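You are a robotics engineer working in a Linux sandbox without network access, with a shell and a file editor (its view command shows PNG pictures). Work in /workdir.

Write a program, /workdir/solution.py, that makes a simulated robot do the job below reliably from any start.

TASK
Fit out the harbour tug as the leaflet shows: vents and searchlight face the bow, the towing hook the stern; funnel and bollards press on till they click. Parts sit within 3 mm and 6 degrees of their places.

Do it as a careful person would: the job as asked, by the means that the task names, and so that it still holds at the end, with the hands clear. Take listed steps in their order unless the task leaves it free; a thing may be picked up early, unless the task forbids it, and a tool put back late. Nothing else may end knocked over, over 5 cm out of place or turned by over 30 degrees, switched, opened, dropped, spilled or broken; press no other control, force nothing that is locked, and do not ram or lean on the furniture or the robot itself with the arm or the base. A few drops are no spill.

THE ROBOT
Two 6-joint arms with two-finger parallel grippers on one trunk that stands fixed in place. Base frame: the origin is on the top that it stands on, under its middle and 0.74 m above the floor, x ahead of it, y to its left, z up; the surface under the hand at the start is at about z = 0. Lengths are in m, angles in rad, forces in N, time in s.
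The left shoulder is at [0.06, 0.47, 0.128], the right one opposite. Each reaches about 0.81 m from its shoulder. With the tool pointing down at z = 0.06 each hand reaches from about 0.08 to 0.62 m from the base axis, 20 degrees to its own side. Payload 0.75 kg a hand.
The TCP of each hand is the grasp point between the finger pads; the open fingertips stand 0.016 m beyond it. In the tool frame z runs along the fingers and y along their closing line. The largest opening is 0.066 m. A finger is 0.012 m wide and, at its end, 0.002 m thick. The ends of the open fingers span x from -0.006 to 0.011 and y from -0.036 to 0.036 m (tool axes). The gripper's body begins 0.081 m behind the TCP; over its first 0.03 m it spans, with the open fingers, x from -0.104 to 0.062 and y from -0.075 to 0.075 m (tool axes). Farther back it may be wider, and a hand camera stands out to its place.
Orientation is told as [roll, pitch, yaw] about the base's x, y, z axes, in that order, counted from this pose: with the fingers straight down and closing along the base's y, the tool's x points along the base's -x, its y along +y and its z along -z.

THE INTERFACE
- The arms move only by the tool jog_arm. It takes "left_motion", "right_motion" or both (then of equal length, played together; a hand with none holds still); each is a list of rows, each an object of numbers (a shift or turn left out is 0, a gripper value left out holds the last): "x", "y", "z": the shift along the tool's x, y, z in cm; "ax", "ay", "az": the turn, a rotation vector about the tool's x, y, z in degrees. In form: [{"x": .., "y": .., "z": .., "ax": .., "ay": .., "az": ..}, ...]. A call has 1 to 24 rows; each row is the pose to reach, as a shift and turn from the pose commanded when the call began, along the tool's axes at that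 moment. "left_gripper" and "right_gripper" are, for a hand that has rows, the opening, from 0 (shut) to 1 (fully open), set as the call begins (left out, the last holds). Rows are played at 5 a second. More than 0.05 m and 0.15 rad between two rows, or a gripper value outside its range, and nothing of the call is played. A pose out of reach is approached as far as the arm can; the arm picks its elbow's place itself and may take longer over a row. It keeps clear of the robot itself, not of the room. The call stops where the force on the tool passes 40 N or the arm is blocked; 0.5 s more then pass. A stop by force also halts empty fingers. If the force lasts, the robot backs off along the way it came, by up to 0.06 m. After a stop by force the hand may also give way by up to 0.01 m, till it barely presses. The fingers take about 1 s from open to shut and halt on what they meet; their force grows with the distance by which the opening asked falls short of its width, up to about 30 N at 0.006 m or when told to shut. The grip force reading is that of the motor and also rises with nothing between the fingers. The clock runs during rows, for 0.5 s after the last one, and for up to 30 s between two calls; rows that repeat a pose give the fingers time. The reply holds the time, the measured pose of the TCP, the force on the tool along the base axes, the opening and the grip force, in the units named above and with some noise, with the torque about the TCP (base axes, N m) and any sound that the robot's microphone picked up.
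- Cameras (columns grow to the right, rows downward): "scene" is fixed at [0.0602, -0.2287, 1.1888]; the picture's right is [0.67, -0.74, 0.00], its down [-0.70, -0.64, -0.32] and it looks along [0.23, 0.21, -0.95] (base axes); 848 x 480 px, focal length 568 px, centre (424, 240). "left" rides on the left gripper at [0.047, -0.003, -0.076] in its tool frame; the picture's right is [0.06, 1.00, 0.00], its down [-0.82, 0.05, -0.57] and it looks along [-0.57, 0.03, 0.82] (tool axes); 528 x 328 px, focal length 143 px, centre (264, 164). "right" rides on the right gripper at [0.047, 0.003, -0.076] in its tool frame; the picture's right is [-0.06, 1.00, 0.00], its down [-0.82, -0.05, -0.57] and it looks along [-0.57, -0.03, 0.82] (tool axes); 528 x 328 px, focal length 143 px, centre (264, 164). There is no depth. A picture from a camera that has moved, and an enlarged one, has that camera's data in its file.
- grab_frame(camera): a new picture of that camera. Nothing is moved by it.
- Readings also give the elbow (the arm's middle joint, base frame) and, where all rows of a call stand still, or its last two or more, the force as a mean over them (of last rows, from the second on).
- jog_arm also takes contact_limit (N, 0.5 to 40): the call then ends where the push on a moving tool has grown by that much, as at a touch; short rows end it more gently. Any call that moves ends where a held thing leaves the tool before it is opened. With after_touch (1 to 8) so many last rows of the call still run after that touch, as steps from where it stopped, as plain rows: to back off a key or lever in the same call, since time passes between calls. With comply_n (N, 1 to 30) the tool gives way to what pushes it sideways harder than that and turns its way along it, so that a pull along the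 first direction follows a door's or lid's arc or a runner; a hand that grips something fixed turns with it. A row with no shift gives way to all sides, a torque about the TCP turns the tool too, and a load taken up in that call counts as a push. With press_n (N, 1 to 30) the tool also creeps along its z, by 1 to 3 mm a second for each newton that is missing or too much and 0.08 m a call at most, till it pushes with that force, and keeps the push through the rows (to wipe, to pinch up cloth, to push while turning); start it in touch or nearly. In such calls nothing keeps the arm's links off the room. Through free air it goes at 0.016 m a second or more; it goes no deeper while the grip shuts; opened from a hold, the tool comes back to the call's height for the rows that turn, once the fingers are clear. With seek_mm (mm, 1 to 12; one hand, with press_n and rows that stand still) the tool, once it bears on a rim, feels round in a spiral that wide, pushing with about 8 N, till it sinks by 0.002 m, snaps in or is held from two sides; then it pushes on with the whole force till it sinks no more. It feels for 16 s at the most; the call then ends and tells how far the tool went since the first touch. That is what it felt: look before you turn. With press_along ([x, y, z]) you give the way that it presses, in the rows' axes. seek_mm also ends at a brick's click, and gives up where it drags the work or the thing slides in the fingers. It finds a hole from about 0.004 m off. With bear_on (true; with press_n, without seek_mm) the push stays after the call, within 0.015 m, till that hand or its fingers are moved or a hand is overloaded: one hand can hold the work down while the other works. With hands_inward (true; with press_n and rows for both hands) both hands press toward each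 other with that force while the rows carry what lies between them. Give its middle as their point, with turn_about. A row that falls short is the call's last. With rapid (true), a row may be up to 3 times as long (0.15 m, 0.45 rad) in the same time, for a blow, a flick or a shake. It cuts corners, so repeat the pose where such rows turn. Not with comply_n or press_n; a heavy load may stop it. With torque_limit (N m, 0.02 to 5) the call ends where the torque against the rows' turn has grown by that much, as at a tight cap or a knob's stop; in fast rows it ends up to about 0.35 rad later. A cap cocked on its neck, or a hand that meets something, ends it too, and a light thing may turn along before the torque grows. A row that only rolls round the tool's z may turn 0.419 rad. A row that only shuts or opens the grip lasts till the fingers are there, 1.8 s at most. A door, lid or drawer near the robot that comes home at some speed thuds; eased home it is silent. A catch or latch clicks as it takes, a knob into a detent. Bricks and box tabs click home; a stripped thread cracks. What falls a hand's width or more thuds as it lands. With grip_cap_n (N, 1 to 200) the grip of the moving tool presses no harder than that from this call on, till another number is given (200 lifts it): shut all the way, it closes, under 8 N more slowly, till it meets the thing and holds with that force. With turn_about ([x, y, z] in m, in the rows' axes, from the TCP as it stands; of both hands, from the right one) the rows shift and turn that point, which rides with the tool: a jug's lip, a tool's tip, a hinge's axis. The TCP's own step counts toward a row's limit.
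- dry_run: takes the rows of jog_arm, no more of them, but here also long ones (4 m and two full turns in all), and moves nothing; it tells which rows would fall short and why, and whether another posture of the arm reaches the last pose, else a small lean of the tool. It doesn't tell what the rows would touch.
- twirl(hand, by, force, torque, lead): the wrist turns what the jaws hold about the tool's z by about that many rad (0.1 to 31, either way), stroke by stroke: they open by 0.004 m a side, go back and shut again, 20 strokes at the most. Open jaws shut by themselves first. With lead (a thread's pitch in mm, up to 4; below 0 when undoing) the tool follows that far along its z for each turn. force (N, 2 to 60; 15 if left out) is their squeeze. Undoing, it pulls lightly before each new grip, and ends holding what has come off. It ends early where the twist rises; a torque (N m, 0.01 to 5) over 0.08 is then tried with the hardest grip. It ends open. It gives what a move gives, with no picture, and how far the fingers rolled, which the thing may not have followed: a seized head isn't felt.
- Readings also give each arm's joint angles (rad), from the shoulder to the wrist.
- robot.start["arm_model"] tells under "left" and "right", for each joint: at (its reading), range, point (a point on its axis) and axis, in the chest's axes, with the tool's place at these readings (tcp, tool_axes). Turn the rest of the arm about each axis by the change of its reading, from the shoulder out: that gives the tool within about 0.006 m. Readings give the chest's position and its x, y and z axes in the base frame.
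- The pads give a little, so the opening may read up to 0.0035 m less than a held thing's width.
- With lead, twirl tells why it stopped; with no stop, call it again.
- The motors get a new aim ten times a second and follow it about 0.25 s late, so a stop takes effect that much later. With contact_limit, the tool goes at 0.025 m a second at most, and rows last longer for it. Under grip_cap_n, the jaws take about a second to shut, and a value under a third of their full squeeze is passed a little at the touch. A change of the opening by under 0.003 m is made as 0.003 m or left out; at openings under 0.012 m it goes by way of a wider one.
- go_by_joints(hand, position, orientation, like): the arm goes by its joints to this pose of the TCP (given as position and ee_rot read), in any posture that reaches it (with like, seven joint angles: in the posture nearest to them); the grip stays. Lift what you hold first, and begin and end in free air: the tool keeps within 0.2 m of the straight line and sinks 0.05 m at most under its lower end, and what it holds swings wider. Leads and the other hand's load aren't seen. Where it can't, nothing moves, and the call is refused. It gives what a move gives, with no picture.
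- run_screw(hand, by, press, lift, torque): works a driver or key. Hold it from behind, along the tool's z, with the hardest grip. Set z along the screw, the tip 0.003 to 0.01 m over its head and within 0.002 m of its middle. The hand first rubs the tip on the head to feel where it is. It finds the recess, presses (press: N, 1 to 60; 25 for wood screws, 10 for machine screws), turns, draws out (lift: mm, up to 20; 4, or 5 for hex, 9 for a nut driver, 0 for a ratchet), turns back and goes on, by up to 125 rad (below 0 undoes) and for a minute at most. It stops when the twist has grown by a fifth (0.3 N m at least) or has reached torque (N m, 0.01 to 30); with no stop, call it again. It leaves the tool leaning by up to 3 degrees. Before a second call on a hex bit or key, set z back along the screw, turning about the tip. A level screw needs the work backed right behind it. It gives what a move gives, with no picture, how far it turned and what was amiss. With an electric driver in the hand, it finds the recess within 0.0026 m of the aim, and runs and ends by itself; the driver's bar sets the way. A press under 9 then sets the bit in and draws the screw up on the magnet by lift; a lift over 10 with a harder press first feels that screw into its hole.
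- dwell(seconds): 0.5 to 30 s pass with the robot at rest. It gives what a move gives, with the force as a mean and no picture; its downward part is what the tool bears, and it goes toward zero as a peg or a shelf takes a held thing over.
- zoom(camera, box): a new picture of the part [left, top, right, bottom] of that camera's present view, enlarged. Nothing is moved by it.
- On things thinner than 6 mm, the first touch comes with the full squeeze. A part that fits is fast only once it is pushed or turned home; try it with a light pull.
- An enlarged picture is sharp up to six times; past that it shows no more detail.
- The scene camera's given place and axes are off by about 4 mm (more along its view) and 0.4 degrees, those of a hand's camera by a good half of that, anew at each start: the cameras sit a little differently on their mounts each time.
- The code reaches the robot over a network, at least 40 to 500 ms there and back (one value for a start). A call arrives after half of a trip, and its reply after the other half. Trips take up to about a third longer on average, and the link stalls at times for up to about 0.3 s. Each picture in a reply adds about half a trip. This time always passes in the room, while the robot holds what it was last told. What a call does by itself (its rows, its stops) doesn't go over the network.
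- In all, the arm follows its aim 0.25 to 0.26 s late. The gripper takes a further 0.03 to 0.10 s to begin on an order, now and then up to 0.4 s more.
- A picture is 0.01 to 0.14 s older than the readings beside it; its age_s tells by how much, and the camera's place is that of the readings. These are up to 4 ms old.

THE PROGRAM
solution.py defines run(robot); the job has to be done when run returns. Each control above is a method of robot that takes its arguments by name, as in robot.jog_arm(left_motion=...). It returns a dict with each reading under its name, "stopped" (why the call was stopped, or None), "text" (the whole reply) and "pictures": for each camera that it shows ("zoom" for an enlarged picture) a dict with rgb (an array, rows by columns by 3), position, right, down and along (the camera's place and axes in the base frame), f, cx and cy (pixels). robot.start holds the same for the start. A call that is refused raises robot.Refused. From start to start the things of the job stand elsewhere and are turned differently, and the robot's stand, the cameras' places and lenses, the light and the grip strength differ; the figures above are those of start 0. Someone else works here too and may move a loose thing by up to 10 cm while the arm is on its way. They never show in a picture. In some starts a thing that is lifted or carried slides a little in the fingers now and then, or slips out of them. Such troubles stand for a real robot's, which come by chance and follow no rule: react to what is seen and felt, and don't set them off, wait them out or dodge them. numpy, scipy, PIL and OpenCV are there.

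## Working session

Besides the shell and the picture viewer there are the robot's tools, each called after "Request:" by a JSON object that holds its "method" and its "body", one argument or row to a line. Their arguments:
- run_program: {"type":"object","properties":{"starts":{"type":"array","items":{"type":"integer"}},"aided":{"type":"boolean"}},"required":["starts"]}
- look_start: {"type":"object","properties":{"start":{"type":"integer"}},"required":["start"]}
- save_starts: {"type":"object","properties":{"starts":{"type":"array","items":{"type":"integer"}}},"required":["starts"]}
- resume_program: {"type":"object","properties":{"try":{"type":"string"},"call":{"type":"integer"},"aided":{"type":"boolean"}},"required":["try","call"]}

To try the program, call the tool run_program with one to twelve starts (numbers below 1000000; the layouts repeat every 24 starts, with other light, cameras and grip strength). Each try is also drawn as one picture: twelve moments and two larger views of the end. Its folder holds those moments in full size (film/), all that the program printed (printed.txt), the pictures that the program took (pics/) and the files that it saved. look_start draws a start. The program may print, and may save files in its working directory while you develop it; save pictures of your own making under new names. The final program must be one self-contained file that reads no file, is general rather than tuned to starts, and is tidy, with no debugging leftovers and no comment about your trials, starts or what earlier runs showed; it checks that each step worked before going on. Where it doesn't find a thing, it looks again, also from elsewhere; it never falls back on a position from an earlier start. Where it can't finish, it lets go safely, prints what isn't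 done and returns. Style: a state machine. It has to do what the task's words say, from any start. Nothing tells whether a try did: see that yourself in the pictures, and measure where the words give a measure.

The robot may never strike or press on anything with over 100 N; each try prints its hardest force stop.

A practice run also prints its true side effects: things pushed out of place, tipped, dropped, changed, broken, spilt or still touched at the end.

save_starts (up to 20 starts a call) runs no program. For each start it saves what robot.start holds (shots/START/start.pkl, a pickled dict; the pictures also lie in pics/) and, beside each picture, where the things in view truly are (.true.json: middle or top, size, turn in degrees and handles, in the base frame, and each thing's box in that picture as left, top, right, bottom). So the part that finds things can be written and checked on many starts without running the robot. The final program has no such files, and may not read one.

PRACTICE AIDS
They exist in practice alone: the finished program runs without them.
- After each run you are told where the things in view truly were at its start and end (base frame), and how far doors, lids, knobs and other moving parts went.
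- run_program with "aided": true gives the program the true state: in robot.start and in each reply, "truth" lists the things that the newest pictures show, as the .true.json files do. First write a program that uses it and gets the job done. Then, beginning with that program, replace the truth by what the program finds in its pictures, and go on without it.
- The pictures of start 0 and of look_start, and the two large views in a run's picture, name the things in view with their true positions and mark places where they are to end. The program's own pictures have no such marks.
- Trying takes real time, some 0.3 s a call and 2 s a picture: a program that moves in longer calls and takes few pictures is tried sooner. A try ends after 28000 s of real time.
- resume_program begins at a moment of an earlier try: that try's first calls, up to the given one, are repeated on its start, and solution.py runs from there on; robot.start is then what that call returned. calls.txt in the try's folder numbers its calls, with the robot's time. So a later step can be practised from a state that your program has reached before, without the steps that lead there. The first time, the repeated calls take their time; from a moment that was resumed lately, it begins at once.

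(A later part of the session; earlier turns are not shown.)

```bash
cd /workdir; cat src/k_hand.py src/h_moves.py
```

```text
# ---------------------------------------------------------------- handling a part


def in_tool(grip, shift, turn):
    """The covariance of a held part's pose from deviations (mm, degrees) along and about the axes at the pads."""
    carry = adjoint(inverse(grip) @ PAD)
    return carry @ spread(shift, turn) @ carry.T


def go(arm, target, pace=0.02, **options):
    stopped = arm.slide(target, pace, **options)
    if stopped:
        raise Trouble(stopped)


def ease_to(arm, target, within, tries):
    """Takes the tool straight to a pose, and corrects what it misses by along the base's axes."""
    for _ in range(tries):
        go(arm, target, 0.012)
        if (np.abs(arm.pose()[:3, 3] - target[:3, 3]) < np.array(within) * MM).all():
            break


def go_above(site, access, shift, opening=None):
    travel(site, access.arm, access.arm.chain.solve(shifted(access.tool, shift))[0], opening)


def back_off(site, arm):
    """Takes a hand that was stopped into free air by the roomiest way."""
    here, room, choices = arm.pose(), Room(site.solids()), []
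    arm.adrift = False
    for way in (UP, unit(UP - here[:3, 2]), -here[:3, 2]):
        if arm.straight(here, shifted(here, 0.05 * way)) is not None:
            tools = frames(here[:3, 3] + np.outer([0.01, 0.02, 0.035, 0.05], way), here[:3, :3])
            choices.append((room.for_hand(tools, arm.opening()).sum(), way))
    if choices:
        arm.slide(shifted(here, 0.05 * max(choices, key=lambda choice: choice[0])[1]))
    arm.take_up()


def holds(arm, width):
    return abs(arm.opening() - width + 0.5 * MM) < max(4 * MM, 0.12 * width) and arm.opening() > 2.5 * MM


def is_empty(arm, width):
    return arm.opening() < max(min(width - 6 * MM, 0.5 * width), 2.5 * MM)


def grasp(access, thing, width):
    """Closes the fingers on a part; tells whether they hold it."""
    arm = access.arm
    if abs(arm.opening() - access.opening) > 1.5 * MM:
        arm.set_fingers(access.opening)
    go(arm, shifted(access.tool, 0.012 * unit(access.empty)))
    ease_to(arm, access.tool, (1.5, 1.5, 1.2), 3)
    for _ in range(2):
        if apply(arm.pose(), hand_at(access.opening))[:, 2].min() < 5 * MM and arm.pushes_down() > 8:
            go(arm, shifted(arm.pose(), 1.5 * MM * UP))
    missed = to_twist(inverse(access.tool @ PAD) @ arm.pose() @ PAD) * [1, 0, 1, 0, 1, 0]
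    arm.set_fingers(0.0)
    thing.grip = PAD @ inverse(from_twist(missed)) @ inverse(PAD) @ access.grip
    return holds(arm, width)


def study_grip(site, arm):
    """Finds in a picture how the part sits in the fingers; gives the fit, or None if it can't be made out."""
    thing = arm.load
    shot = site.rig.shoot(arm.side, apply(arm.pose() @ thing.grip, thing.model.box), 0.012)
    search, T, best = Search(site, shot, [thing]), shot.tool() @ thing.grip, None
    for margin, *doubt in ((0.0, (0.7, 0.4, 0.7), (1, 1.5, 1)), (0.04, (3, 0.6, 3), (2, 9, 2)), (0.1, (5, 1, 5), (6, 20, 6))):
        if not best or best.support < 0.55 or margin < 0.1:
            fit = search.judge(thing.kind, locate(thing.model, search.view, T, in_tool(thing.grip, *doubt), 3.0, 3000))
            best = fit if not best or fit.support > best.support + margin and fit.traced > best.traced else best
    if best.support < 0.42:
        return None
    thing.grip = inverse(shot.tool()) @ best.pose
    return best


def study_ground(site, arm, slot):
    """Where pictures show the hull or the part to be that bears a slot."""
    hull = site.learn_from_hull(site.rig.zoom(arm.side, np.array([264, 110]), 0.67))
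    if not slot.bearer:
        return site.hull() if hull is None else hull
    bearer = slot.bearer.thing
    fit = Search(site, site.rig.shoot(arm.side, bearer.corners(), 0.008), [bearer]).confirm(bearer.kind, bearer.pose, bearer.cov)
    return fit.pose if fit.support > 0.5 else bearer.pose


def bear_down(arm, target, force, pace=0.01, rest=0):
    """Lowers the tool toward a pose and pushes down with a force; tells how far above the pose it stays."""
    path = arm.straight(arm.pose(), target)
    if path is None:
        raise Trouble("the way leaves the arm's reach")
    stopped = arm.follow(np.r_[path, path[-1:]], pace, push=-force * UP, rest=rest)
    if stopped:
        raise Trouble(stopped)
    return arm.pose()[2, 3] - target[2, 3]


def stop_pushing(arm):
    go(arm, arm.pose(), push=0 * UP)


def press_home(arm, forces):
    """Pushes straight down, harder each time, till a click is heard; tells whether one was."""
    rig, here, clicks = arm.rig, arm.pose(), arm.rig.clicks
    for force in forces:
        bear_down(arm, frame([*here[:2, 3], arm.pose()[2, 3] - 0.5 * MM], here[:3, :3]), force, 0.012, 2)
        if rig.clicks > clicks or arm.pushes_down() > 32:
            break
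    stop_pushing(arm)
    return rig.clicks > clicks


def rise_over(seat, pose, model):
    """How far the highest corner of a part's underside stands above its seat."""
    return apply(inverse(seat) @ pose, model.box[::2])[:, 2].max()


class Hunch:
    """Where, beside the place that the pictures gave, a seat may truly lie."""

    STEP, CATCH = 0.25 * MM, 1.1 * MM

    def __init__(self):
        self.offsets = np.stack(np.meshgrid(*[np.arange(-20, 21) * self.STEP] * 2, [0.0], indexing="ij"), -1)[:, :, 0]
        squares = (self.offsets ** 2).sum(-1)
        self.odds = np.exp(-0.5 * squares / (0.8 * MM) ** 2) + 0.04 * np.exp(-0.5 * squares / (2 * MM) ** 2)

    def best(self):
        return self.offsets.reshape(-1, 3)[cv2.GaussianBlur(self.odds, (0, 0), 0.7 * self.CATCH / self.STEP).argmax()]

    def rule_out(self, offset):
        self.odds *= 1 - 0.85 / (1 + (np.linalg.norm((self.offsets - offset)[..., :2], axis=-1) / self.CATCH) ** 6)


def try_seat(site, arm, seat, hunch, force):
    """Lowers the held part once where its seat most likely is; tells whether it went all the way down."""
    thing, entry, clicks = arm.load, arm.load.kind.entry, site.rig.clicks
    tool = shifted(seat, hunch.best()) @ inverse(thing.grip)
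    ease_to(arm, shifted(tool, (entry + 3.5 * MM) * UP), (0.6, 0.6, 1.5), 3)
    left = bear_down(arm, shifted(tool, max(0.3 * entry, entry - 6 * MM) * UP), 2.5)
    offset, sank = (arm.pose() @ thing.grip - seat)[:3, 3], left < min(0.7 * entry, 6 * MM) - 2.6 * MM
    if sank:
        here = arm.pose()
        bear_down(arm, frame([*here[:2, 3], tool[2, 3]], here[:3, :3]), force)
        study_grip(site, arm)
        if site.rig.clicks > clicks or rise_over(seat, arm.pose() @ thing.grip, thing.model) < min(0.45 * entry, 3.5 * MM):
            return True
    hunch.rule_out(offset)
    here = arm.pose()
    go(arm, shifted(here, (entry + 4 * MM - apply(inverse(seat) @ here @ thing.grip, thing.model.box)[:, 2].min()) * UP))
    return False


def misplacement(kind, seat, pose):
    """The shift and the angle by which a part is off its seat, allowing for its equal turns."""
    shift = apply(pose, kind.model.centre) - apply(seat, kind.model.centre)
    if kind.turns == ROUND:
        return shift, np.arccos(min(seat[:3, 2] @ pose[:3, 2], 1))
    return shift, min(gap(seat @ equal, pose)[1] for equal in kind.equals)


def study_seated(site, shot, thing, seat):
    """Fits a part at its seat and about it; gives the better fit, and whether that has the part in its place."""
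    search, kind, best = Search(site, shot, [thing]), thing.kind, None
    for rise, doubt in ((0.0, (0.5, 0.3, 0.5, 2.0)), (0.4 * kind.entry, (1.5, 0.4 * kind.entry / MM, 4.0, 4.0))):
        pose = shifted(seat, rise * UP)
        fit = search.judge(kind, locate(kind.model, search.view, pose, level_doubt(pose, *doubt) + shot.wobble(pose), 3.0, 2500))
        best = fit if not best or fit.support > best.support + 0.04 and fit.traced > best.traced else best
    shift, turn = misplacement(kind, seat, best.pose)
    sight = unit(apply(seat, kind.model.centre) - shot.pose()[:3, 3])
    across, along = np.linalg.norm(np.cross(shift, sight)), abs(shift @ sight)
    return best, best.support > 0.5 and across < 1.7 * MM and along < 4.2 * MM and turn < 5 * DEG


def on_its_stud(kind, seat, pose):
    """Whether a part has entered its seat, so that a push can take it home."""
    shift, turn = misplacement(kind, seat, pose)
    return np.linalg.norm(shift[:2]) < 3 * MM and shift[2] < kind.entry - MM and turn < 12 * DEG


def seen_aslant(site, arm, thing):
    """Whether a hand's camera has a clear, slanting view of a part from where it is."""
    camera = Camera({**site.rig.wide[arm.side], "rgb": np.empty(site.rig.shapes[arm.side][::-1])}, site.rig.eye(arm.side),
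                    site.solids([thing]) + [(solid, arm.pose()) for solid in finger_solids(arm.opening())])
    sight = thing.middle() - camera.pose[:3, 3]
    return (np.linalg.norm(sight) < 0.25 and unit(sight)[2] > -0.85 and unit(sight) @ camera.pose[:3, 2] > 0.75
            and camera.sees(apply(thing.pose, thing.model.points[::5])).mean() > 0.7)

# ---------------------------------------------------------------- getting about and looking

SIGHT = unit([-0.2, 0.0, 1.0])
CLEAR_OF_FINGERS = (np.array([264, 93]), 0.57)


def tool_at(position, yaw, pitch=0.0):
    return frame(position, rot_z(yaw) @ rot_y(pitch) @ DOWNWARD)


def parked(arm):
    return arm.chain.solve(tool_at([0.25, np.sign(arm.chain.base[1, 3]) * 0.5, 0.35], 0))[0]


def effort(start, ends):
    """Roughly the seconds that the way from one posture to others takes."""
    return (np.abs(ends - start) * [2.5, 2.5, 2.0, 1.4, 1.4, 1.4]).max(-1)


def route(site, arm, posture, opening=None):
    room, load = Room(site.solids()), arm.load and (arm.load.model, arm.load.grip)
    for wanted in (0.02, 0.012, 0.006, 0.003):
        path = Router(room, arm, (arm.joints(), posture), max(opening or 0, arm.opening()), load, wanted).route()
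        if path is not None:
            return path
    return None


def travel(site, arm, posture, opening=None):
    """Takes an arm through free air to a posture, with the other arm out of its way."""
    for other in site.rig.arms.values():
        if other is not arm and not np.array_equal(posture, parked(arm)):
            park(site, other)
    path = route(site, arm, posture, opening)
    if path is None:
        raise Trouble("there is no free way")
    stopped = arm.follow(path, opening=opening)
    if stopped:
        raise Trouble(stopped)


def park(site, arm):
    if np.abs(arm.joints() - parked(arm)).max() > 0.2:
        travel(site, arm, parked(arm))


def viewpoints(site, arm, eye, target, spins=np.arange(12) * np.pi / 6):
    """The postures that hold the camera at the eye with the target in view, the nearest first."""
    def basis(sight):
        across = unit(np.cross(sight, [1, 0.01, 0]))
        return np.c_[np.cross(across, sight), across, sight]
    axes = basis(unit(target - eye)) @ spin(2, spins) @ basis(SIGHT).T
    postures, slack = arm.chain.solve(frames(eye - axes @ arm.lens()[:3, 3], axes))
    postures = postures[slack > 0.02]
    if len(postures):
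        postures = postures[Room(site.solids()).along(arm, postures, FULL_OPENING, None, 0.02) > 0.015]
    return postures[np.argsort(effort(arm.joints(), postures))]


def calibrate(site, arm):
    """Looks at the hull in several postures, which shows how the arm's readings are off."""
    site.learn_from_fingers(site.rig.zoom(arm.side, np.array([264, 160]), 0.45))
    end = np.sign(apply(inverse(site.hull()), arm.chain.base[:3, 3])[0])
    for along, twist, pitch, distance in ((0.15, 0, 0, 0.22), (0.1, 2.2, 0.3, 0.19), (0.05, 0.6, -0.3, 0.21),
                                          (0.12, -1.8, 0.2, 0.18)):
        target = apply(site.hull(), [end * along, 0, DECK * MM])
        tool = tool_at(target, heading(target - arm.chain.base[:3, 3]) + end * twist, pitch)
        posture, slack = arm.chain.solve(tool @ frame(-arm.lens()[:3, 3] - distance * SIGHT))
        if slack > 0:
            travel(site, arm, posture)
            site.learn_from_hull(site.rig.zoom(arm.side, *CLEAR_OF_FINGERS))
```

```bash
cd /workdir; cat src/e_arm.py src/d_with_kit.py
```

```text
# ---------------------------------------------------------------- the arms

SIDES = ("left", "right")
DOWNWARD = np.diag([-1.0, 1.0, -1.0])
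UPPER_ARM, FOREARM, HAND = np.array([0.0595, 0.0, 0.3]), 0.3, 0.2
FULL_OPENING = 0.066
JOINT_STIFFNESS = np.array([40.0, 140.0, 180.0, 45.0, 50.0, 8.0])
# By how much a joint's aim must lead it: constant, per N m of weight, and the same two for its friction.
USUAL_LEAD = 1e-3 * np.array([[0, 0, 2.0, 0], [0, -2.5, 4.5, 1.25], [0, -2.1, 3.0, 1.0],
                              [0, -5.0, 3.3, 1.0], [0, -5.0, 4.5, 1.0], [0, 0, 2.5, 0]])
# How far the motors' aim strays from the one given, and the share of that which lasts from one move to the next.
STRAY, STRAY_KEPT = 1.2 * MM, 0.9


class Trouble(Exception):
    """A step did not go as it should."""


class Chain:
    """The kinematics of one arm; angles and poses may come in stacks."""

    def __init__(self, model, chest):
        self.sense = np.sign(model["axis"][0][2])
        self.base = frame(np.add(chest, model["point"][1]))
        self.limits = np.delete(model["range"], 2, 0) + [0.1, -0.1]

    def links(self, q):
        """Places and axes of the six joints, and the tool's pose."""
        q = np.asarray(q, float)
        at, R = np.broadcast_to(self.base[:3, 3], q.shape[:-1] + (3,)), self.base[:3, :3]
        places, axes = [], []
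        steps = (0 * UP, UPPER_ARM, FOREARM * UP, 0 * UP, 0 * UP, HAND * UP)
        for j, (axis, step) in enumerate(zip((2, 1, 1, 2, 1, 2), steps)):
            sense = self.sense if axis == 2 else 1
            R = R @ spin(axis, sense * q[..., j])
            places.append(at)
            axes.append(sense * R[..., axis])
            at = at + R @ step
        return np.stack(places, -2), np.stack(axes, -2), frames(at, R)

    def pose(self, q):
        return self.links(q)[2]

    @staticmethod
    def bends(out, up):
        """The shoulder's and the elbow's angles that put the wrist that far out from the shoulder and above it."""
        length, crook = np.linalg.norm(UPPER_ARM), np.arctan2(UPPER_ARM[0], UPPER_ARM[2])
        bend = np.arccos(np.clip((out ** 2 + up ** 2 - length ** 2 - FOREARM ** 2) / (2 * length * FOREARM), -1, 1))
        lift = np.arctan2(out, up) - crook - np.arctan2(FOREARM * np.sin(bend), length + FOREARM * np.cos(bend))
        return lift, bend + crook

    def raised(self, q, height, drawn_in):
        """A posture like q with the tool that high, and the wrist drawn by a share toward mid reach.

        Without a share, the arm swings up from its shoulder."""
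        places, _, tool = self.links(q)
        if not drawn_in and tool[2, 3] >= height:
            return q
        postures, rise = np.tile(q, (33, 1)), np.linspace(0, 0.32, 33)
        if drawn_in is None:
            postures[:, 1] -= 2 * rise
        else:
            wrist = places[3] - places[0]
            out, up = np.hypot(*wrist[:2]), wrist[2] + rise
            out = np.minimum(out + drawn_in * (0.3 - out), np.sqrt(np.maximum(0.585 ** 2 - up ** 2, 0.04)))
            postures[:, 1], postures[:, 2] = self.bends(out, up)
            postures[:, 4] = np.clip(q[4] - np.cos(q[3]) * (postures - q)[:, 1:3].sum(1), 0.3, max(q[4], 1.6))
        heights = self.pose(postures)[:, 2, 3]
        return postures[np.argmax(heights >= min(height, heights.max()))]

    def solve(self, T):
        """Joint angles for tool poses, and how far they stay from every limit (below 0: out of reach)."""
        T = inverse(self.base) @ T
        wrist = T[..., :3, 3] - HAND * T[..., :3, 2]
        swing, out = np.arctan2(wrist[..., 1], wrist[..., 0]), np.hypot(wrist[..., 0], wrist[..., 1])
        lift, elbow = self.bends(out, wrist[..., 2])
        M = np.swapaxes(spin(2, swing) @ spin(1, lift + elbow), -1, -2) @ T[..., :3, :3]
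        q = np.stack([self.sense * swing, lift, elbow, self.sense * np.arctan2(M[..., 1, 2], M[..., 0, 2]),
                      np.arccos(np.clip(M[..., 2, 2], -1, 1)),
                      self.sense * np.arctan2(M[..., 2, 1], -M[..., 2, 0])], -1)
        slack = np.minimum(q - self.limits[:, 0], self.limits[:, 1] - q).min(-1)
        others = (elbow - 0.5, q[..., 4] - 0.25, 2.0 - np.abs(q[..., 3]), 2.3 - np.abs(swing), 3 * (out - 0.12))
        return q, np.min([slack, *others], 0)

    def jacobian(self, q):
        """The tool's speed and spin in the base frame for each joint."""
        places, axes, T = self.links(q)
        return np.swapaxes(np.concatenate([np.cross(axes, T[..., None, :3, 3] - places), axes], -1), -1, -2)

    def weight(self, q):
        """Roughly the torque that the arm's own weight puts on each joint."""
        places, axes, T = self.links(q)
        masses = ((1, 0.8, places[..., 1:3, :].mean(-2)), (2, 0.75, places[..., 2:4, :].mean(-2)),
                  (5, 0.9, T[..., :3, 3] - 0.11 * T[..., :3, 2] - 0.01 * T[..., :3, 0]))
        return sum((np.arange(6) <= last) * (np.cross(centre[..., None, :] - places, -9.81 * mass * UP) * axes).sum(-1)
                   for last, mass, centre in masses)


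class Arm:
    """Moves one arm along true joint angles, allowing for its offsets, its sag and its friction."""

    def __init__(self, rig, side):
        self.rig, self.side = rig, side
        start = rig.robot.start
        self.motors, self.chain = (Chain(start["arm_model"][side], start["chest position"]) for _ in range(2))
        self.mount = inverse(self.told_pose()) @ camera_pose(start["pictures"][side])
        self.aim = self.told_pose()
        doubt = np.tile([1.0, 0.6, 1.0, 0.3], (6, 1))
        doubt[3:, 1] = 3.0
        self.habits = np.r_[USUAL_LEAD.ravel(), np.zeros(3)]
        self.habits_cov = np.diag(np.r_[1e-3 * doubt.ravel(), [STRAY] * 3] ** 2)
        self.load, self.adrift, self.shunned = None, True, []

    def told_pose(self):
        reading = self.rig.reading
        axes = Rotation.from_euler("xyz", reading[self.side + "_ee_rot"]).as_matrix() @ DOWNWARD
        return frame(reading[self.side + "_position"], axes)

    def told_joints(self):
        return self.motors.solve(self.told_pose())[0]

    def joints(self):
        q = self.told_joints()
        return q + self.rig.errors.of_joints(self, q)

    def pose(self):
        return self.chain.pose(self.joints())

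    def lens(self):
        """The camera's pose in the tool frame."""
        return self.mount @ from_twist(self.rig.errors.of_mount(self))

    def opening(self):
        return self.rig.reading[self.side + "_grip_width"]

    def pushes_down(self):
        return self.rig.reading[self.side + "_force"][2]

    def lead_terms(self, q, sense):
        weight = self.chain.weight(q)
        return np.stack([np.ones_like(weight), weight, sense, sense * np.abs(weight)], -1)

    def forget_stray(self, kept):
        scale = np.r_[np.ones(24), [kept] * 3]
        self.habits = scale * self.habits
        self.habits_cov = np.outer(scale, scale) * self.habits_cov + np.diag(1 - scale ** 2) * STRAY ** 2

    def learn_habits(self, sense, stuck):
        """Learns how the joints trail their aims, from those that turned or stuck as a move through free air ended."""
        q = self.told_joints()
        terms, lead = self.lead_terms(q, sense), self.motors.solve(self.aim)[0] - q
        yields = np.linalg.inv(self.motors.jacobian(q))[:, :3]
        for j in np.nonzero(sense)[0]:
            row = np.r_[np.outer(np.eye(6)[j], terms[j]).ravel(), -yields[j]]
            pull = self.habits_cov @ row
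            doubt, miss = row @ pull + 0.0025 ** 2, lead[j] - row @ self.habits
            if miss ** 2 < 14 * doubt and (not stuck[j] or miss * sense[j] > 0):
                self.habits = self.habits + pull * miss / doubt
                self.habits_cov = self.habits_cov - np.outer(pull, pull) / doubt

    def take_up(self):
        """Gives the arm a known aim, a little above where it stands."""
        self.aim, self.adrift = shifted(self.told_pose(), 0.02 * UP), False
        self.rig.call("go_by_joints", hand=self.side, position=self.aim[:3, 3].tolist(),
                      orientation=Rotation.from_matrix(self.aim[:3, :3] @ DOWNWARD).as_euler("xyz").tolist(),
                      like=self.rig.reading[self.side + "_joint angles"])

    def play(self, aims, opening=None, **options):
        """Sends poses to the motors as rows; tells why the arm was stopped, if it was."""
        if opening is not None:
            options[self.side + "_gripper"] = float(np.clip(opening / FULL_OPENING, 0, 1))
        while len(aims):
            rows, last = [], self.aim
            for aim in aims[:24]:
                twist = to_twist(inverse(self.aim) @ aim)
                if rows and np.linalg.norm(twist[3:]) > 2.6:
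                    break
                rows.append(dict(zip(("x", "y", "z", "ax", "ay", "az"), np.r_[twist[:3] * 100, twist[3:] / DEG].tolist())))
                last = aim
            reading = self.rig.call("jog_arm", **{self.side + "_motion": rows}, **options)
            self.aim, aims = last, aims[len(rows):]
            if reading["stopped"] or "out of reach" in reading["text"]:
                self.aim, self.adrift = self.told_pose(), True
                return reading["stopped"] or "the arm fell short"
        return None

    def follow(self, path, pace=0.04, push=None, opening=None, rest=0, **options):
        """Goes along true joint angles at pace m a row; push is a force to bear on something with at the end."""
        if self.adrift:
            raise Trouble("the arm was stopped")
        here, path = self.told_joints(), np.atleast_2d(path)
        path = np.r_[[here], path - self.rig.errors.of_joints(self, path)]
        sense = np.clip(np.diff(path, axis=0) / 0.0015, -1, 1)
        for k in range(1, len(sense)):
            sense[k] = np.where(np.abs(sense[k]) < 1, np.clip(sense[k - 1] + 2 * sense[k], -1, 1), sense[k])
        self.forget_stray(STRAY_KEPT ** (1 + len(sense) / 6))
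        aims = path[1:] + (self.lead_terms(path[1:], sense) * self.habits[:24].reshape(6, 4)).sum(-1)
        if push is not None:
            aims[-1] += self.chain.jacobian(path[-1])[:3].T @ push / JOINT_STIFFNESS
        aims = np.r_[[self.motors.solve(shifted(self.aim, self.habits[24:]))[0]], aims]
        fine = np.concatenate([np.linspace(a, b, int(np.abs(b - a).max() / 0.02) + 2)[1:] for a, b in zip(aims, aims[1:])])
        fine = np.r_[aims[:1], fine]
        poses = self.motors.pose(fine)
        turn = Rotation.from_matrix(np.swapaxes(poses[:-1, :3, :3], 1, 2) @ poses[1:, :3, :3]).magnitude()
        shift = np.linalg.norm(np.diff(poses[:, :3, 3], axis=0), axis=1)
        length = np.r_[0, np.cumsum(np.maximum(shift / pace, turn / min(0.14, 8 * pace)) + 1e-9)]
        marks = np.linspace(0, length[-1], int(np.ceil(length[-1])) + 1)[1:]
        rows = self.motors.pose(np.array([np.interp(marks, length, joint) for joint in fine.T]).T)
        rows[:, :3, 3] -= self.habits[24:]
        stopped = self.play(list(rows) + [rows[-1]] * rest, opening, **options)
        if not self.adrift and push is None and not options:
            turned, least = (self.told_joints() - here, 0.0015) if len(path) < 6 else (path[-1] - path[-4], 0.015)
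            stuck = (np.abs(turned) <= least) & (np.abs(path[-1] - here) > 0.002) & (len(path) < 6)
            self.learn_habits(np.where(stuck, np.sign(path[-1] - here), np.sign(turned) * (np.abs(turned) > least)), stuck)
        return stopped

    def straight(self, start, end):
        """Joint angles along a straight line between two tool poses, or None where it leaves the reach."""
        shift, turn = gap(start, end)
        shares = np.linspace(0, 1, int(max(shift / 0.012, turn / 0.08)) + 2)[1:]
        path, slack = self.chain.solve(np.array([blend(start, end, share) for share in shares]))
        jumps = np.abs(np.diff(np.r_[[self.chain.solve(start)[0]], path], axis=0)).max()
        return path if slack.min() > -0.03 and jumps < 0.6 else None

    def slide(self, target, pace=0.02, **options):
        """Takes the tool straight to a pose."""
        path = self.straight(self.pose(), target)
        if path is None:
            raise Trouble("the way leaves the arm's reach")
        return self.follow(path, pace, **options)

    def set_fingers(self, opening):
        for _ in range(3):
            if not self.play([self.aim] * (3 + int(abs(opening - self.opening()) / 0.012)), opening):
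                break

# ---------------------------------------------------------------- the parts' kinds and places

# Each colour as the logarithms of red and of blue over green and of its brightness, all against the table's grey.
COLOURS = {"black": (0.03, -0.02, -1.15), "blue": (-0.4, 0.47, -0.36), "brass": (0.3, -0.7, -0.55),
           "brown": (0.45, -0.3, -0.7), "cream": (0.02, -0.11, 0.36), "fir": (-0.39, -0.31, -0.88),
           "green": (-0.5, -0.56, -0.58), "lead": (0.0, 0.02, -0.4), "maroon": (0.6, -0.1, -1.2),
           "ochre": (0.26, -0.51, -0.12), "pale": (0.01, -0.01, 0.16), "pine": (0.19, -0.35, -0.02),
           "red": (1.05, -0.08, -0.68), "rope": (0.1, -0.21, 0.02), "rust": (0.7, -0.44, -0.7),
           "steel": (0.03, -0.03, -0.29), "white": (0.01, -0.03, 0.33), "wood": (0.32, -0.38, -0.22),
           "yellow": (0.14, -1.05, -0.04)}
ROUND = 24
FINGERTIP, PAD_MIDDLE = 16.3, 3.4


def pinch(axis, width, places, cost=0.0, depth=4.0):
    """Places where the fingers can close along an axis, reaching past each by depth."""
    return [(np.array(place, float), np.eye(3)[axis] if np.isscalar(axis) else axis, width, cost, depth) for place in places]


def faces(length, width, heights, cost=0.0, x=0.0):
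    """Pinches on the four sides of a block, at their middles and towards their ends."""
    pinches = []
    for axis, across, along in ((1, width, length), (0, length, width)):
        steps = [0.0] if along < 30 else np.linspace(7 - along / 2, along / 2 - 7, 3 if along < 60 else 5)
        for step in steps if across < 60 else ():
            pinches += pinch(axis, across, [[x + step * axis, step * (1 - axis), z] for z in heights], cost + abs(step) / 20)
    return pinches


def shaft(diameter, heights, cost=0.0, depth=4.0, x=0.0):
    """Pinches all round an upright cylinder."""
    return [one for a in np.arange(ROUND // 2) * 2 * np.pi / ROUND
            for one in pinch(rot_z(a)[:, 0], diameter, [[x, 0, z] for z in heights], cost, depth)]


class Kind:
    """One kind of part: turns counts its equal turns about z, and it sinks by entry (mm) into its seat."""

    def __init__(self, name, model, turns, pinches, entry=8.0, clicks=False, face=None):
        self.name, self.model, self.turns, self.entry, self.clicks, self.face = name, model, turns, entry * MM, clicks, face
        self.equals = frames(np.zeros(3), spin(2, np.arange(turns) * 2 * np.pi / turns))
        grasps, widths, costs = [], [], []
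        for place, axis, width, cost, depth in pinches:
            for side in (axis, -axis):
                ahead = -UP if abs(side[2]) < 0.5 else np.eye(3)[0]
                axes = np.c_[np.cross(side, ahead), side, ahead] @ spin(1, np.arange(48) * np.pi / 24)
                grasps.append(frames((place - axes @ [PAD_MIDDLE, 0, FINGERTIP - depth]) * MM, axes))
                widths.append(np.full(48, width * MM))
                costs.append(np.full(48, cost))
        self.grasps, self.widths, self.costs = map(np.concatenate, (grasps, widths, costs))
        self.crown = model.points[np.linalg.norm(model.points[:, :2], axis=1) < 3.5 * MM, 2].max() * UP
        self.families = self.find_families()
        self.rests = self.find_rests()
        self.usual = [rest for rest in self.rests if abs(rest[2, 2] - (not clicks)) < 0.1][:1]

    def find_families(self):
        """Numbers the grasps so that those which differ by an equal turn have the same number."""
        keys = [(grasps[:, :3] * [1, 1, 1, 50]).reshape(-1, 12) for grasps in (self.grasps, self.equals[-1] @ self.grasps)]
        distance, after = cKDTree(keys[0]).query(keys[1])
        families = np.arange(len(self.grasps))
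        after = np.where(distance < 1e-3, after, families)
        for _ in range(self.turns):
            families = np.minimum(families, families[after])
        return families

    def find_rests(self):
        """The poses in which the part can lie on a level, with its middle over the origin, the steadiest first."""
        points = np.concatenate([s.corners + s.radius * np.sign(s.corners - s.corners.mean(0)) for s in self.model.solids])
        points = points - self.model.points.mean(0)
        ups = -ConvexHull(points).equations[:, :3]
        found = []
        for up in ups[np.unique(ups.round(3), axis=0, return_index=True)[1]]:
            R = Rotation.align_vectors([UP], [up])[0].as_matrix()
            laid = points @ R.T
            foot = cv2.convexHull(np.float32(laid[laid[:, 2] < laid[:, 2].min() + 0.05 * MM, :2] / MM))
            found.append((cv2.pointPolygonTest(foot, (0, 0), True) * MM / -laid[:, 2].min(), R))
        rests = []
        for steadiness, R in sorted(found, key=lambda entry: -entry[0]):
            if steadiness > 0.08 and all((self.equals[:, :3, :3] @ R[2] @ rest[2, :3]).max() < 0.95 for rest in rests):
                lowest = min((s.corners @ R[2]).min() - s.radius for s in self.model.solids)
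                rests.append(frame([*-(R @ self.model.centre)[:2], -lowest], R))
        return rests


class Slot:
    """A part's place (mm) on the hull, or on the part in another slot, and the leaflet's step that fills it."""

    def __init__(self, step, kind, place, bearer=None):
        self.step, self.kind, self.place, self.bearer = step, kind, frame(np.array(place) * MM), bearer
        self.thing, self.clicked, self.reviewed = None, not kind.clicks, False
        self.tries = self.presses = 0


def kit_slots():
    """The leaflet's steps; every part's x is to point to the bow."""
    motor = Kind("drive motor", drive_motor(), 2, pinch(1, 21, [[x, 0, 17.4] for x in (0, -9, 9)], depth=3.5)
                 + pinch(0, 30, [[0, 0, 19]], 1.0), entry=4)
    ballast = Kind("ballast weight", ballast_weight(), 2, faces(34, 26, (12, 16)) + pinch(2, 22, [[0, 0, 11]], 1.0), entry=4)
    battery = Kind("battery pack", battery_pack(), 2, faces(35, 19, (13, 18)) + pinch(2, 25.5, [[0, 0, 13]], 1.0), entry=4)
    receiver = Kind("radio receiver", radio_receiver(), 2, faces(28, 22, (11, 15)) + pinch(2, 22, [[0, 0, 11]], 1.0), entry=4)
    casing = Kind("engine casing", engine_casing(), 1, faces(92, 58, (24, 29)) + shaft(14, [41], 4.0, 3.5, 20)
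                  + pinch(2, 36, [[x, 0, 18] for x in (0, 38, -38)], 3.0), entry=14)
    house = Kind("deckhouse", deckhouse(), 1, faces(92, 58, (26, 34)) + faces(24, 28, [46], 3.0, 16)
                 + pinch(2, 42, [[x, y, 21] for x in (-8, 38) for y in (-20, 20)], 3.0), entry=14)
    bitt = Kind("bollard", bollard(), ROUND, shaft(12, [10], depth=3.0) + pinch(2, 22, [[0, 0, 11]], 1.0, 3.0), clicks=True, face=-UP)
    winch = Kind("anchor winch", anchor_winch(), 2, pinch(1, 28, [[0, 0, 19.5]]) + faces(22, 32, [6.5], 0.8))
    boat = Kind("lifeboat", lifeboat(), 2, pinch(1, 25.3, [[0, 0, 20.5]]) + pinch(0, 36, [[0, 0, 5.5]], 2.0)
                + pinch(2, 26, [[0, 0, 13]], 3.0))
    post = Kind("towing post", towing_post(), 1, pinch(1, 14, [[0, 0, z] for z in (13, 20)]) + pinch(0, 14, [[0, 0, 8]], 1.0)
                + pinch(2, 28, [[0, 0, 14]], 3.0))
    vent = Kind("cowl vent", cowl_vent(), 1, faces(13, 13, [7.5]) + shaft(9.4, [19], 1.0), face=np.eye(3)[0])
    stack = Kind("funnel", funnel(), ROUND, shaft(32, [34, 46], depth=6.0), entry=10, clicks=True, face=-UP)
    bridge = Kind("wheelhouse", wheelhouse(), 2, faces(44, 46, (17, 25)) + faces(24, 28, [37.5], 4.0))
    roof = Kind("wheelhouse roof", wheelhouse_roof(), 2, faces(50, 54, [6]) + faces(6, 6, [16], 4.0)
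                + pinch(2, 11, [[x, y, 5.5] for x, y in ((18, 0), (-18, 0), (0, 20), (0, -20))], 3.0), entry=5)
    lamp = Kind("searchlight", searchlight(), 1, pinch(1, 15, [[0, 0, 19.5]]) + pinch(0, 15.7, [[0, 0, 19.5]], 0.3)
                + faces(13, 13, [7], 0.3), face=np.eye(3)[0])
    pole = Kind("mast", mast(), 2, shaft(6.8, [56]) + shaft(6.5, [70], 0.3) + shaft(6.3, [84], 1.0) + faces(18, 18, [9]))
    slots = [Slot(2, kind, [x, 0, BAY_FLOOR]) for kind, x in ((motor, -71.5), (ballast, -29.5), (battery, 29.5), (receiver, 71.5))]
    aft, fore = Slot(3, casing, [-50.5, 0, BAY_FLOOR]), Slot(3, house, [50.5, 0, BAY_FLOOR])
    slots += [aft, fore] + [Slot(4, bitt, [x, side * y, DECK]) for x, y in ((-157, 37), (130, 40)) for side in (1, -1)]
    slots += [Slot(5, kind, [x, 0, DECK]) for kind, x in ((winch, 163), (boat, -167), (post, -111))]
    slots += [Slot(6, vent, [-24, y, 36], aft) for y in (18, -18)] + [Slot(6, stack, [20, 0, 36], aft)]
    cabin = Slot(7, bridge, [16, 0, 42], fore)
    top = Slot(8, roof, [0, 0, 34], cabin)
    return slots + [cabin, top, Slot(9, lamp, [0, 0, 11], top), Slot(9, pole, [118, 0, DECK])]
```

```bash
cd /workdir; cat src/g_site.py src/f_rig.py
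```

```text
# ---------------------------------------------------------------- what stands where


def hand_points():
    """Points on the hand with shut fingers, the room that each needs, and the finger (+1, -1) that it rides on."""
    sets = [(np.r_[solid.skin(15 * MM)[0], solid.corners], 6 * MM, 0) for solid in HAND_BODY]
    for k, solid in enumerate(finger_solids(0.0)):
        pitch, room = ((3.2, 0.0), (6.0, 1.0), (11.0, 3.0))[k % 3]
        rim = np.linspace(solid.rings[0], np.roll(solid.rings[0], 1, 0), 4).reshape(-1, 3)
        sets.append((np.r_[solid.skin(pitch * MM)[0], rim], room * MM, 1 if k < 3 else -1))
    return [np.concatenate(column) for column in zip(*[
        (points, np.full(len(points), room), np.full(len(points), side)) for points, room, side in sets])]


HAND_POINTS, HAND_ROOM, HAND_SIDES = hand_points()
HAND_CORNERS = np.concatenate([solid.corners for solid in HAND_BODY[:3]])
HAND_MARKS = np.unique(cKDTree(HAND_POINTS).query(
    [share * corner + (1 - share) * other for solid in HAND_BODY[:3] + finger_solids(0.0)
     for corner, other in zip(*solid.rings) for share in (0, 0.5, 1)])[1])


def hand_at(opening):
    return HAND_POINTS + np.outer(HAND_SIDES, [0, opening / 2, 0])


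def arm_solids(arm, q, opening):
    places, axes, tool = arm.chain.links(q)
    placed = [(solid, tool) for solid in HAND_BODY + finger_solids(opening)]
    for start, end in (places[1:3], places[2:4]):
        along = unit(end - start)
        placed.append((LINK, frame(start, np.c_[np.cross(axes[1], along), axes[1], along])))
    return placed


def off_the_feet(points):
    """How far points are from the zones round the arms' feet into which the robot doesn't take its hands."""
    radial = np.hypot(points[:, 0] - 0.06, np.abs(points[:, 1]) - 0.47) - 0.105
    return np.hypot(np.maximum(radial, 0), np.maximum(points[:, 2] - 0.075, 0)) - 0.014


def carried(poses, points):
    """Points of a moving frame at each of its poses, in one list."""
    return (points @ np.swapaxes(poses[:, :3, :3], 1, 2) + poses[:, None, :3, 3]).reshape(-1, 3)


class Thing:
    """A part of the kit; its pose is in the base frame, and cov is the doubt about it in its own."""

    def __init__(self, kind, pose, cov):
        self.kind, self.model, self.pose, self.cov = kind, kind.model, pose, cov
        self.slot, self.holder, self.grip = None, None, None
        self.sure, self.shown, self.seen, self.eyes = False, 1.0, None, []
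        self.moves, self.vetted = 0, False

    def fallen(self):
        return abs(self.pose[2, 2] - self.kind.usual[0][2, 2]) > 0.2

    def aboard(self):
        return self.middle()[2] > self.model.size.max() / 2 + 0.02

    def middle(self):
        return apply(self.pose, self.model.centre)

    def corners(self):
        return apply(self.pose, self.model.box)


class Site:
    """All that is known to stand on the table."""

    def __init__(self, rig):
        self.rig, self.things, self.greys = rig, [], {}
        self.hull_start = self.leaflet = None
        self.standing, self.slots, self.unseen = standing_things(), kit_slots(), np.zeros((0, 3))

    def loose(self, kind=None):
        return [thing for thing in self.things if not thing.slot and not thing.holder and kind in (None, thing.kind)]

    def slots_for(self, kind):
        return [slot for slot in self.slots if slot.kind is kind and not slot.thing]

    def wanted(self):
        """The kinds of part that are still to be fitted."""
        return list(dict.fromkeys(slot.kind for slot in self.slots if not slot.thing))

    def missing(self):
        return [kind for kind in self.wanted() if len(self.loose(kind)) < len(self.slots_for(kind))]

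    def occupied(self, fit, but=()):
        """Whether a fitted part would stand inside something known."""
        model = fit.kind.model
        return (Cover(self.solids(but)).distance(apply(fit.pose, model.points - 2 * MM * model.normals), MM) < -MM).mean() > 0.2

    def add(self, thing):
        """Lists a part, in place of one that was only glimpsed if that makes too many."""
        glimpsed = [old for old in self.loose(thing.kind) if old.shown < 0.6]
        if glimpsed and thing.kind not in self.missing():
            self.things.remove(min(glimpsed, key=lambda old: old.shown))
        self.things.append(thing)

    def place_of(self, slot):
        if slot.thing:
            return slot.thing.pose
        return (self.place_of(slot.bearer) if slot.bearer else self.hull()) @ slot.place

    def hull(self):
        return self.hull_start @ from_twist(self.rig.errors.of("hull"))

    def solids(self, but=(), until=None):
        """Everything that stands about, except the things or models named, or will once a slot's turn has come."""
        placed = list(self.standing)
        for slot in self.slots[:self.slots.index(until) if until else 0]:
            if not slot.thing:
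                placed += slot.kind.model.placed(self.place_of(slot))
        if self.hull_start is not None and HULL not in but:
            placed += HULL.placed(self.hull())
        if self.leaflet is not None and LEAFLET not in but:
            placed += LEAFLET.placed(self.leaflet)
        for thing in self.things:
            if thing not in but and not thing.holder:
                placed += thing.model.placed(thing.pose)
        return placed

    def blockers(self, shot, but=()):
        """What may block the sight in a picture, except the things or models named."""
        blockers = self.solids(but)
        for arm, posture in shot.postures.items():
            blockers += arm_solids(arm, *posture)
        if shot.arm:
            tool, load = shot.tool(), shot.arm.load
            blockers += [(solid, tool) for solid in finger_solids(shot.opening)]
            if load and load not in but:
                blockers += load.model.placed(tool @ load.grip)
        return blockers

    def view(self, shot, but=()):
        return shot.view.put(shot.pose(), self.blockers(shot, but))

    def find_hull(self, shot):
        """Looks for the planked deck all over the table."""
        view = self.view(shot, [HULL])
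        x, y = np.meshgrid(np.arange(0, 0.7, 0.004), np.arange(-0.5, 0.5, 0.004), indexing="ij")
        at = view.project(np.stack([x, y, np.full_like(x, DECK * MM)], -1)).astype(np.float32)
        plan = cv2.remap(view.image, at, None, cv2.INTER_LINEAR) + 1
        tint = np.log(plan / np.median(plan[plan.min(2) > 2], 0))
        warm = ((tint[..., 0] - tint[..., 2] > 0.35) & (tint[..., 0] > 0)).astype(np.uint8)
        _, labels, stats, _ = cv2.connectedComponentsWithStats(cv2.morphologyEx(warm, cv2.MORPH_OPEN, np.ones((3, 3))))
        fits = []
        for label in np.argsort(-stats[1:, cv2.CC_STAT_AREA])[:3] + 1:
            patch = np.c_[x[labels == label], y[labels == label]]
            keel = np.linalg.eigh(np.cov(patch.T))[1][:, 1]
            fits += [locate(HULL, view, frame([*patch.mean(0), 0], rot_z(heading(way))),
                            spread([15, 15, 1], [0.1, 0.1, 4]), 3) for way in (keel, -keel)]
        best = max(fits, key=lambda fit: fit.support, default=None)
        if best and best.support > 0.55:
            self.hull_start = frame([*best.pose[:2, 3], 0], rot_z(heading(best.pose[:3, 0])))
            self.learn_from_hull(shot)
        return self.hull_start is not None

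    def find_leaflet(self, shot):
        view = self.view(shot, [LEAFLET])
        fits = []
        for x in np.arange(0.45, 0.7, 0.06):
            for y in np.arange(-0.3, 0.31, 0.1):
                for yaw in (-0.2, 0.0, 0.2):
                    T = frame([x, y, 0], rot_z(yaw))
                    fits += guesses(LEAFLET, view, T, spread([15, 24, 0.1], [0.01, 0.01, 2.6]), 1500, 1)[0]
        fits = [locate(LEAFLET, view, T, spread([10, 10, 3], [0.3, 0.5, 1.5]), 3, 1500)
                for _, T in sorted(fits, key=lambda found: -found[0])[:8]]
        best = max(fits, key=lambda fit: fit.support * min(fit.count, 150) ** 0.5, default=None)
        if best and best.support > 0.6:
            self.leaflet = frame([*best.pose[:2, 3], 0], rot_z(heading(best.pose[:3, 0])))

    def fitted(self):
        return [slot for slot in self.slots if slot.thing]

    def learn_from_hull(self, shot):
        """Corrects the estimate of the robot's errors by where a picture shows the hull, and gives that pose."""
        errors, T = self.rig.errors, self.hull()
        reach = shot.reach(T)
        reach[:, Errors.BLOCKS["hull"]] = np.eye(6)
        doubt = reach @ errors.cov @ reach.T + shot.wobble(T)
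        fit = locate(HULL, self.view(shot, [HULL]), T, doubt)
        if fit.support > 0.55 and fit.count > 60:
            shown = inverse(shot.pose()) @ fit.pose
            errors.learn(reach, doubt, to_twist(inverse(T) @ fit.pose), fit.cov)
            for thing in self.things:
                if thing.slot:
                    thing.pose = self.hull() @ inverse(T) @ thing.pose
            return shot.pose() @ shown
        return None

    def learn_from_fingers(self, shot):
        """Corrects the estimate of a camera's mount by where its picture shows the fingers."""
        errors, T = self.rig.errors, shot.tool()
        reach = np.zeros((6, len(errors.values)))
        reach[:, Errors.BLOCKS[shot.camera]][:, -6:] = -adjoint(shot.arm.lens())
        doubt = reach @ errors.cov @ reach.T + spread(0.3, 0.1)
        fit = locate(finger_model(shot.opening), shot.view.put(shot.pose()), T, doubt)
        if fit.support > 0.5:
            errors.learn(reach, doubt, to_twist(inverse(T) @ fit.pose), fit.cov)
        return fit


class Room:
    """Tells how much room an arm has among the things that stand about; a load is a model with its grip."""

    def __init__(self, solids):
        self.cover = Cover(solids)

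    def for_points(self, points, most=0.02, floor=True):
        distance = self.cover.distance(points, most)
        return np.minimum(distance, points[:, 2] + 1.2 * MM) if floor else distance

    def for_hand(self, tools, opening, most=0.012, floor=True):
        """The least room for the hand at each of the tool's poses."""
        points, shape = carried(tools, hand_at(opening)), (len(tools), len(HAND_ROOM))
        room = self.for_points(points, most + HAND_ROOM.max(), floor).reshape(shape) - HAND_ROOM
        return np.minimum(room, off_the_feet(points).reshape(shape)).min(1, initial=most)

    def roughly_for_hand(self, tools, openings):
        """The same from a few points on the hand only, with an opening for each pose."""
        points = carried(tools, HAND_POINTS[HAND_MARKS]).reshape(len(tools), len(HAND_MARKS), 3)
        points += np.outer(openings / 2, HAND_SIDES[HAND_MARKS])[..., None] * tools[:, None, :3, 1]
        points, shape = points.reshape(-1, 3), points.shape[:2]
        room = self.for_points(points, 0.012).reshape(shape) - HAND_ROOM[HAND_MARKS]
        return np.minimum(room, off_the_feet(points).reshape(shape)).min(1)

    def for_load(self, poses, model, most=0.012, floor=True):
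        return self.for_points(carried(poses, model.points[::3]), most, floor).reshape(len(poses), -1).min(1)

    def for_links(self, arm, path, most=0.012):
        """The least room that the forearm and the upper arm have, and that they leave the hand, at each posture."""
        places, _, tools = arm.chain.links(path)
        upper, fore = np.linspace(places[:, 1], places[:, 2], 11), np.linspace(places[:, 2], places[:, 3], 11)
        points = np.r_[upper[6:], fore]
        room = self.for_points(points.reshape(-1, 3), most + 0.04).reshape(len(points), -1).min(0) - 0.04
        hand = carried(tools, HAND_CORNERS).reshape(len(path), -1, 1, 3)
        for link, radius in ((upper, 0.045), (fore[:-1], 0.028)):
            room = np.minimum(room, np.linalg.norm(hand - link.swapaxes(0, 1)[:, None], axis=-1).min((1, 2)) - radius)
        return room

    def along(self, arm, path, opening, load=None, most=0.012):
        """The least room for the arm and its load at each posture."""
        tools = arm.chain.pose(path)
        room = np.minimum(self.for_hand(tools, opening, most), self.for_links(arm, path, most))
        return np.minimum(room, self.for_load(tools @ load[1], load[0], most)) if load else room


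class Router:
    """Finds ways for an arm that keep the wanted room, or gain it on leaving the postures at their ends."""

    def __init__(self, room, arm, ends, opening, load, wanted):
        self.room, self.arm, self.ends, self.hand, self.wanted = room, arm, np.array(ends), (opening, load, wanted), wanted
        self.rooms, self.places = room.along(arm, self.ends, *self.hand), arm.chain.pose(self.ends)[:, :3, 3]

    def leg(self, a, b):
        """Joint angles along the direct way between two postures, or None if it isn't free."""
        path = np.linspace(a, b, int(np.abs(b - a) @ [25, 25, 18, 9, 9, 5]) + 2)
        away = np.linalg.norm(self.arm.chain.pose(path)[:, None, :3, 3] - self.places, axis=2)
        needed = np.minimum((self.rooms + 10 * self.wanted * away).min(1), self.wanted) - 2 * MM
        return path if a is b or (self.room.along(self.arm, path, *self.hand) > needed).all() else None

    def ways_up(self, q, height):
        for drawn_in in (0.0, None, 0.7):
            path = self.leg(q, self.arm.chain.raised(q, height, drawn_in))
            if path is not None:
                yield path

    def route(self):
        """Joint angles of a way that arches over what lies between the two ends, or None."""
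        start, end = self.ends
        if np.linalg.norm(self.places[0, :2] - self.places[1, :2]) < 0.08 and self.leg(start, end) is not None:
            return self.leg(start, end)[1:]
        for height in (0.13, 0.17, 0.21, 0.25, 0.3, 0.36):
            for up, down in itertools.product(self.ways_up(start, height), self.ways_up(end, height)):
                across = self.leg(up[-1], down[-1])
                if across is not None:
                    return np.r_[up[1:], across[1:], down[-2::-1]]
        return None

# ---------------------------------------------------------------- the robot and what it gets wrong

SAGGING = [1, 2, 4]


class Errors:
    """A running estimate of the joints' offsets and sag, the cameras' mounts and the hull's place."""

    BLOCKS = {"left": slice(0, 21), "right": slice(21, 42), "scene": slice(42, 48), "hull": slice(48, 54)}

    def __init__(self, arms):
        self.arms = arms
        joints = [0.02, 0.012, 0.015, 0.04, 0.025, 0.045]
        arm = np.r_[joints, 0.001, 0.002, 0.004, 3 * MM, 3 * MM, 2 * MM, 0.003, 0.003, 0.001, [2.3 * MM] * 3, [0.2 * DEG] * 3]
        scene = np.r_[4 * MM, 4 * MM, 8 * MM, [0.45 * DEG] * 3]
        hull = np.r_[30 * MM, 30 * MM, 0.3 * MM, 0.03 * DEG, 0.03 * DEG, 4 * DEG]
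        self.values, self.cov = np.zeros(54), np.diag(np.r_[arm, arm, scene, hull] ** 2)

    def of(self, name):
        return self.values[self.BLOCKS[name]]

    def of_joints(self, arm, q):
        values = self.of(arm.side)
        return values[:6] + arm.chain.weight(q) * (values[6:9] @ np.eye(6)[SAGGING])

    def of_mount(self, arm):
        return self.of(arm.side)[15:]

    def learn(self, reach, doubt, twist, left):
        """Takes in a fit: reach tells how the errors move the fitted pose, doubt and left its covariances."""
        gain = self.cov @ reach.T @ np.linalg.inv(doubt)
        self.values = self.values + gain @ twist
        self.cov = self.cov - gain @ (doubt - left) @ gain.T
        for side, arm in self.arms.items():
            arm.chain.base = arm.motors.base @ from_twist(self.of(side)[9:15])


class Shot:
    """A picture, with what the arm read when it was taken."""

    def __init__(self, rig, camera, picture):
        self.rig, self.camera, self.picture, self.view = rig, camera, picture, View(picture)
        self.number = rig.shots = rig.shots + 1
        self.arm = rig.arms.get(camera)
        self.postures = {arm: (arm.joints(), arm.opening()) for arm in rig.arms.values() if arm is not self.arm}
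        if self.arm:
            self.told, self.opening = self.arm.told_joints(), self.arm.opening()

    def tool(self):
        return self.arm.chain.pose(self.told + self.rig.errors.of_joints(self.arm, self.told))

    def pose(self):
        if self.arm:
            return self.tool() @ self.arm.lens()
        return self.view.told @ from_twist(self.rig.errors.of("scene"))

    def sight(self):
        return Camera(self.picture, self.pose())

    def reach(self, T):
        """How the errors move a thing at the pose T, as this picture shows it, in the thing's own frame."""
        reach = np.zeros((6, len(self.rig.errors.values)))
        block = reach[:, Errors.BLOCKS[self.camera]]
        block[:, -6:] = -adjoint(inverse(T) @ self.pose())
        if self.arm:
            joints = -adjoint(inverse(T) @ frame(self.tool()[:3, 3])) @ self.arm.chain.jacobian(self.told)
            block[:, :6], block[:, 6:9] = joints, (joints * self.arm.chain.weight(self.told))[:, SAGGING]
            block[:, 9:15] = -adjoint(inverse(T) @ self.arm.chain.base)
        return reach

    def wobble(self, T):
        """The doubt about a thing's pose that no error accounts for."""
        if not self.arm:
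            return spread(0.3, 0.05)
        carry = adjoint(inverse(T) @ self.tool())
        return carry @ spread(0.35, 0.12) @ carry.T

    def doubt(self, T):
        reach = self.reach(T)
        return reach @ self.rig.errors.cov @ reach.T + self.wobble(T)


class Rig:
    """The robot with its latest readings."""

    def __init__(self, robot):
        self.robot, self.reading, self.shots, self.clicks = robot, dict(robot.start), 0, 0
        self.arms = {side: Arm(self, side) for side in SIDES}
        self.errors = Errors(self.arms)
        self.wide = {name: {key: value for key, value in picture.items() if key != "rgb"}
                     for name, picture in robot.start["pictures"].items()}
        self.shapes = {name: np.array(np.shape(picture["rgb"])[1::-1]) for name, picture in robot.start["pictures"].items()}

    def call(self, control, **arguments):
        try:
            reply = getattr(self.robot, control)(**arguments)
        except self.robot.Refused as refusal:
            raise Trouble(f"{control} was refused: {refusal}") from refusal
        if "pictures" not in reply or not reply["pictures"]:
            self.reading.update(reply)
        self.clicks += any(line.startswith("heard") and ("snap" in line or "click" in line) for line in reply["text"].splitlines())
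        return reply

    def eye(self, camera):
        if camera in self.arms:
            return self.arms[camera].pose() @ self.arms[camera].lens()
        return camera_pose(self.wide[camera]) @ from_twist(self.errors.of("scene"))

    def shoot(self, camera, points=None, border=0.0, most=6.0):
        """Takes a picture, enlarged to show the points with a border (m) round them."""
        shape, lens = self.shapes[camera], self.wide[camera]
        if points is not None:
            local = apply(inverse(self.eye(camera)), points)
            scale = lens["f"] / np.maximum(local[:, 2:], 0.02)
            at = local[:, :2] * scale + [lens["cx"], lens["cy"]]
            low, high = np.clip((at - border * scale).min(0), 0, shape), np.clip((at + border * scale).max(0), 0, shape)
            share = max(((high - low) / shape).max(), 1 / most)
            if share < 0.95:
                return self.zoom(camera, (low + high) / 2, share)
        return Shot(self, camera, self.call("grab_frame", camera=camera)["pictures"][camera])

    def zoom(self, camera, middle, share):
        shape = self.shapes[camera]
        corner = np.clip(middle - share * shape / 2, 0, (1 - share) * shape)
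        box = np.r_[corner, np.minimum(corner + share * shape, shape)]
        return Shot(self, camera, self.call("zoom", camera=camera, box=box.tolist())["pictures"]["zoom"])
```

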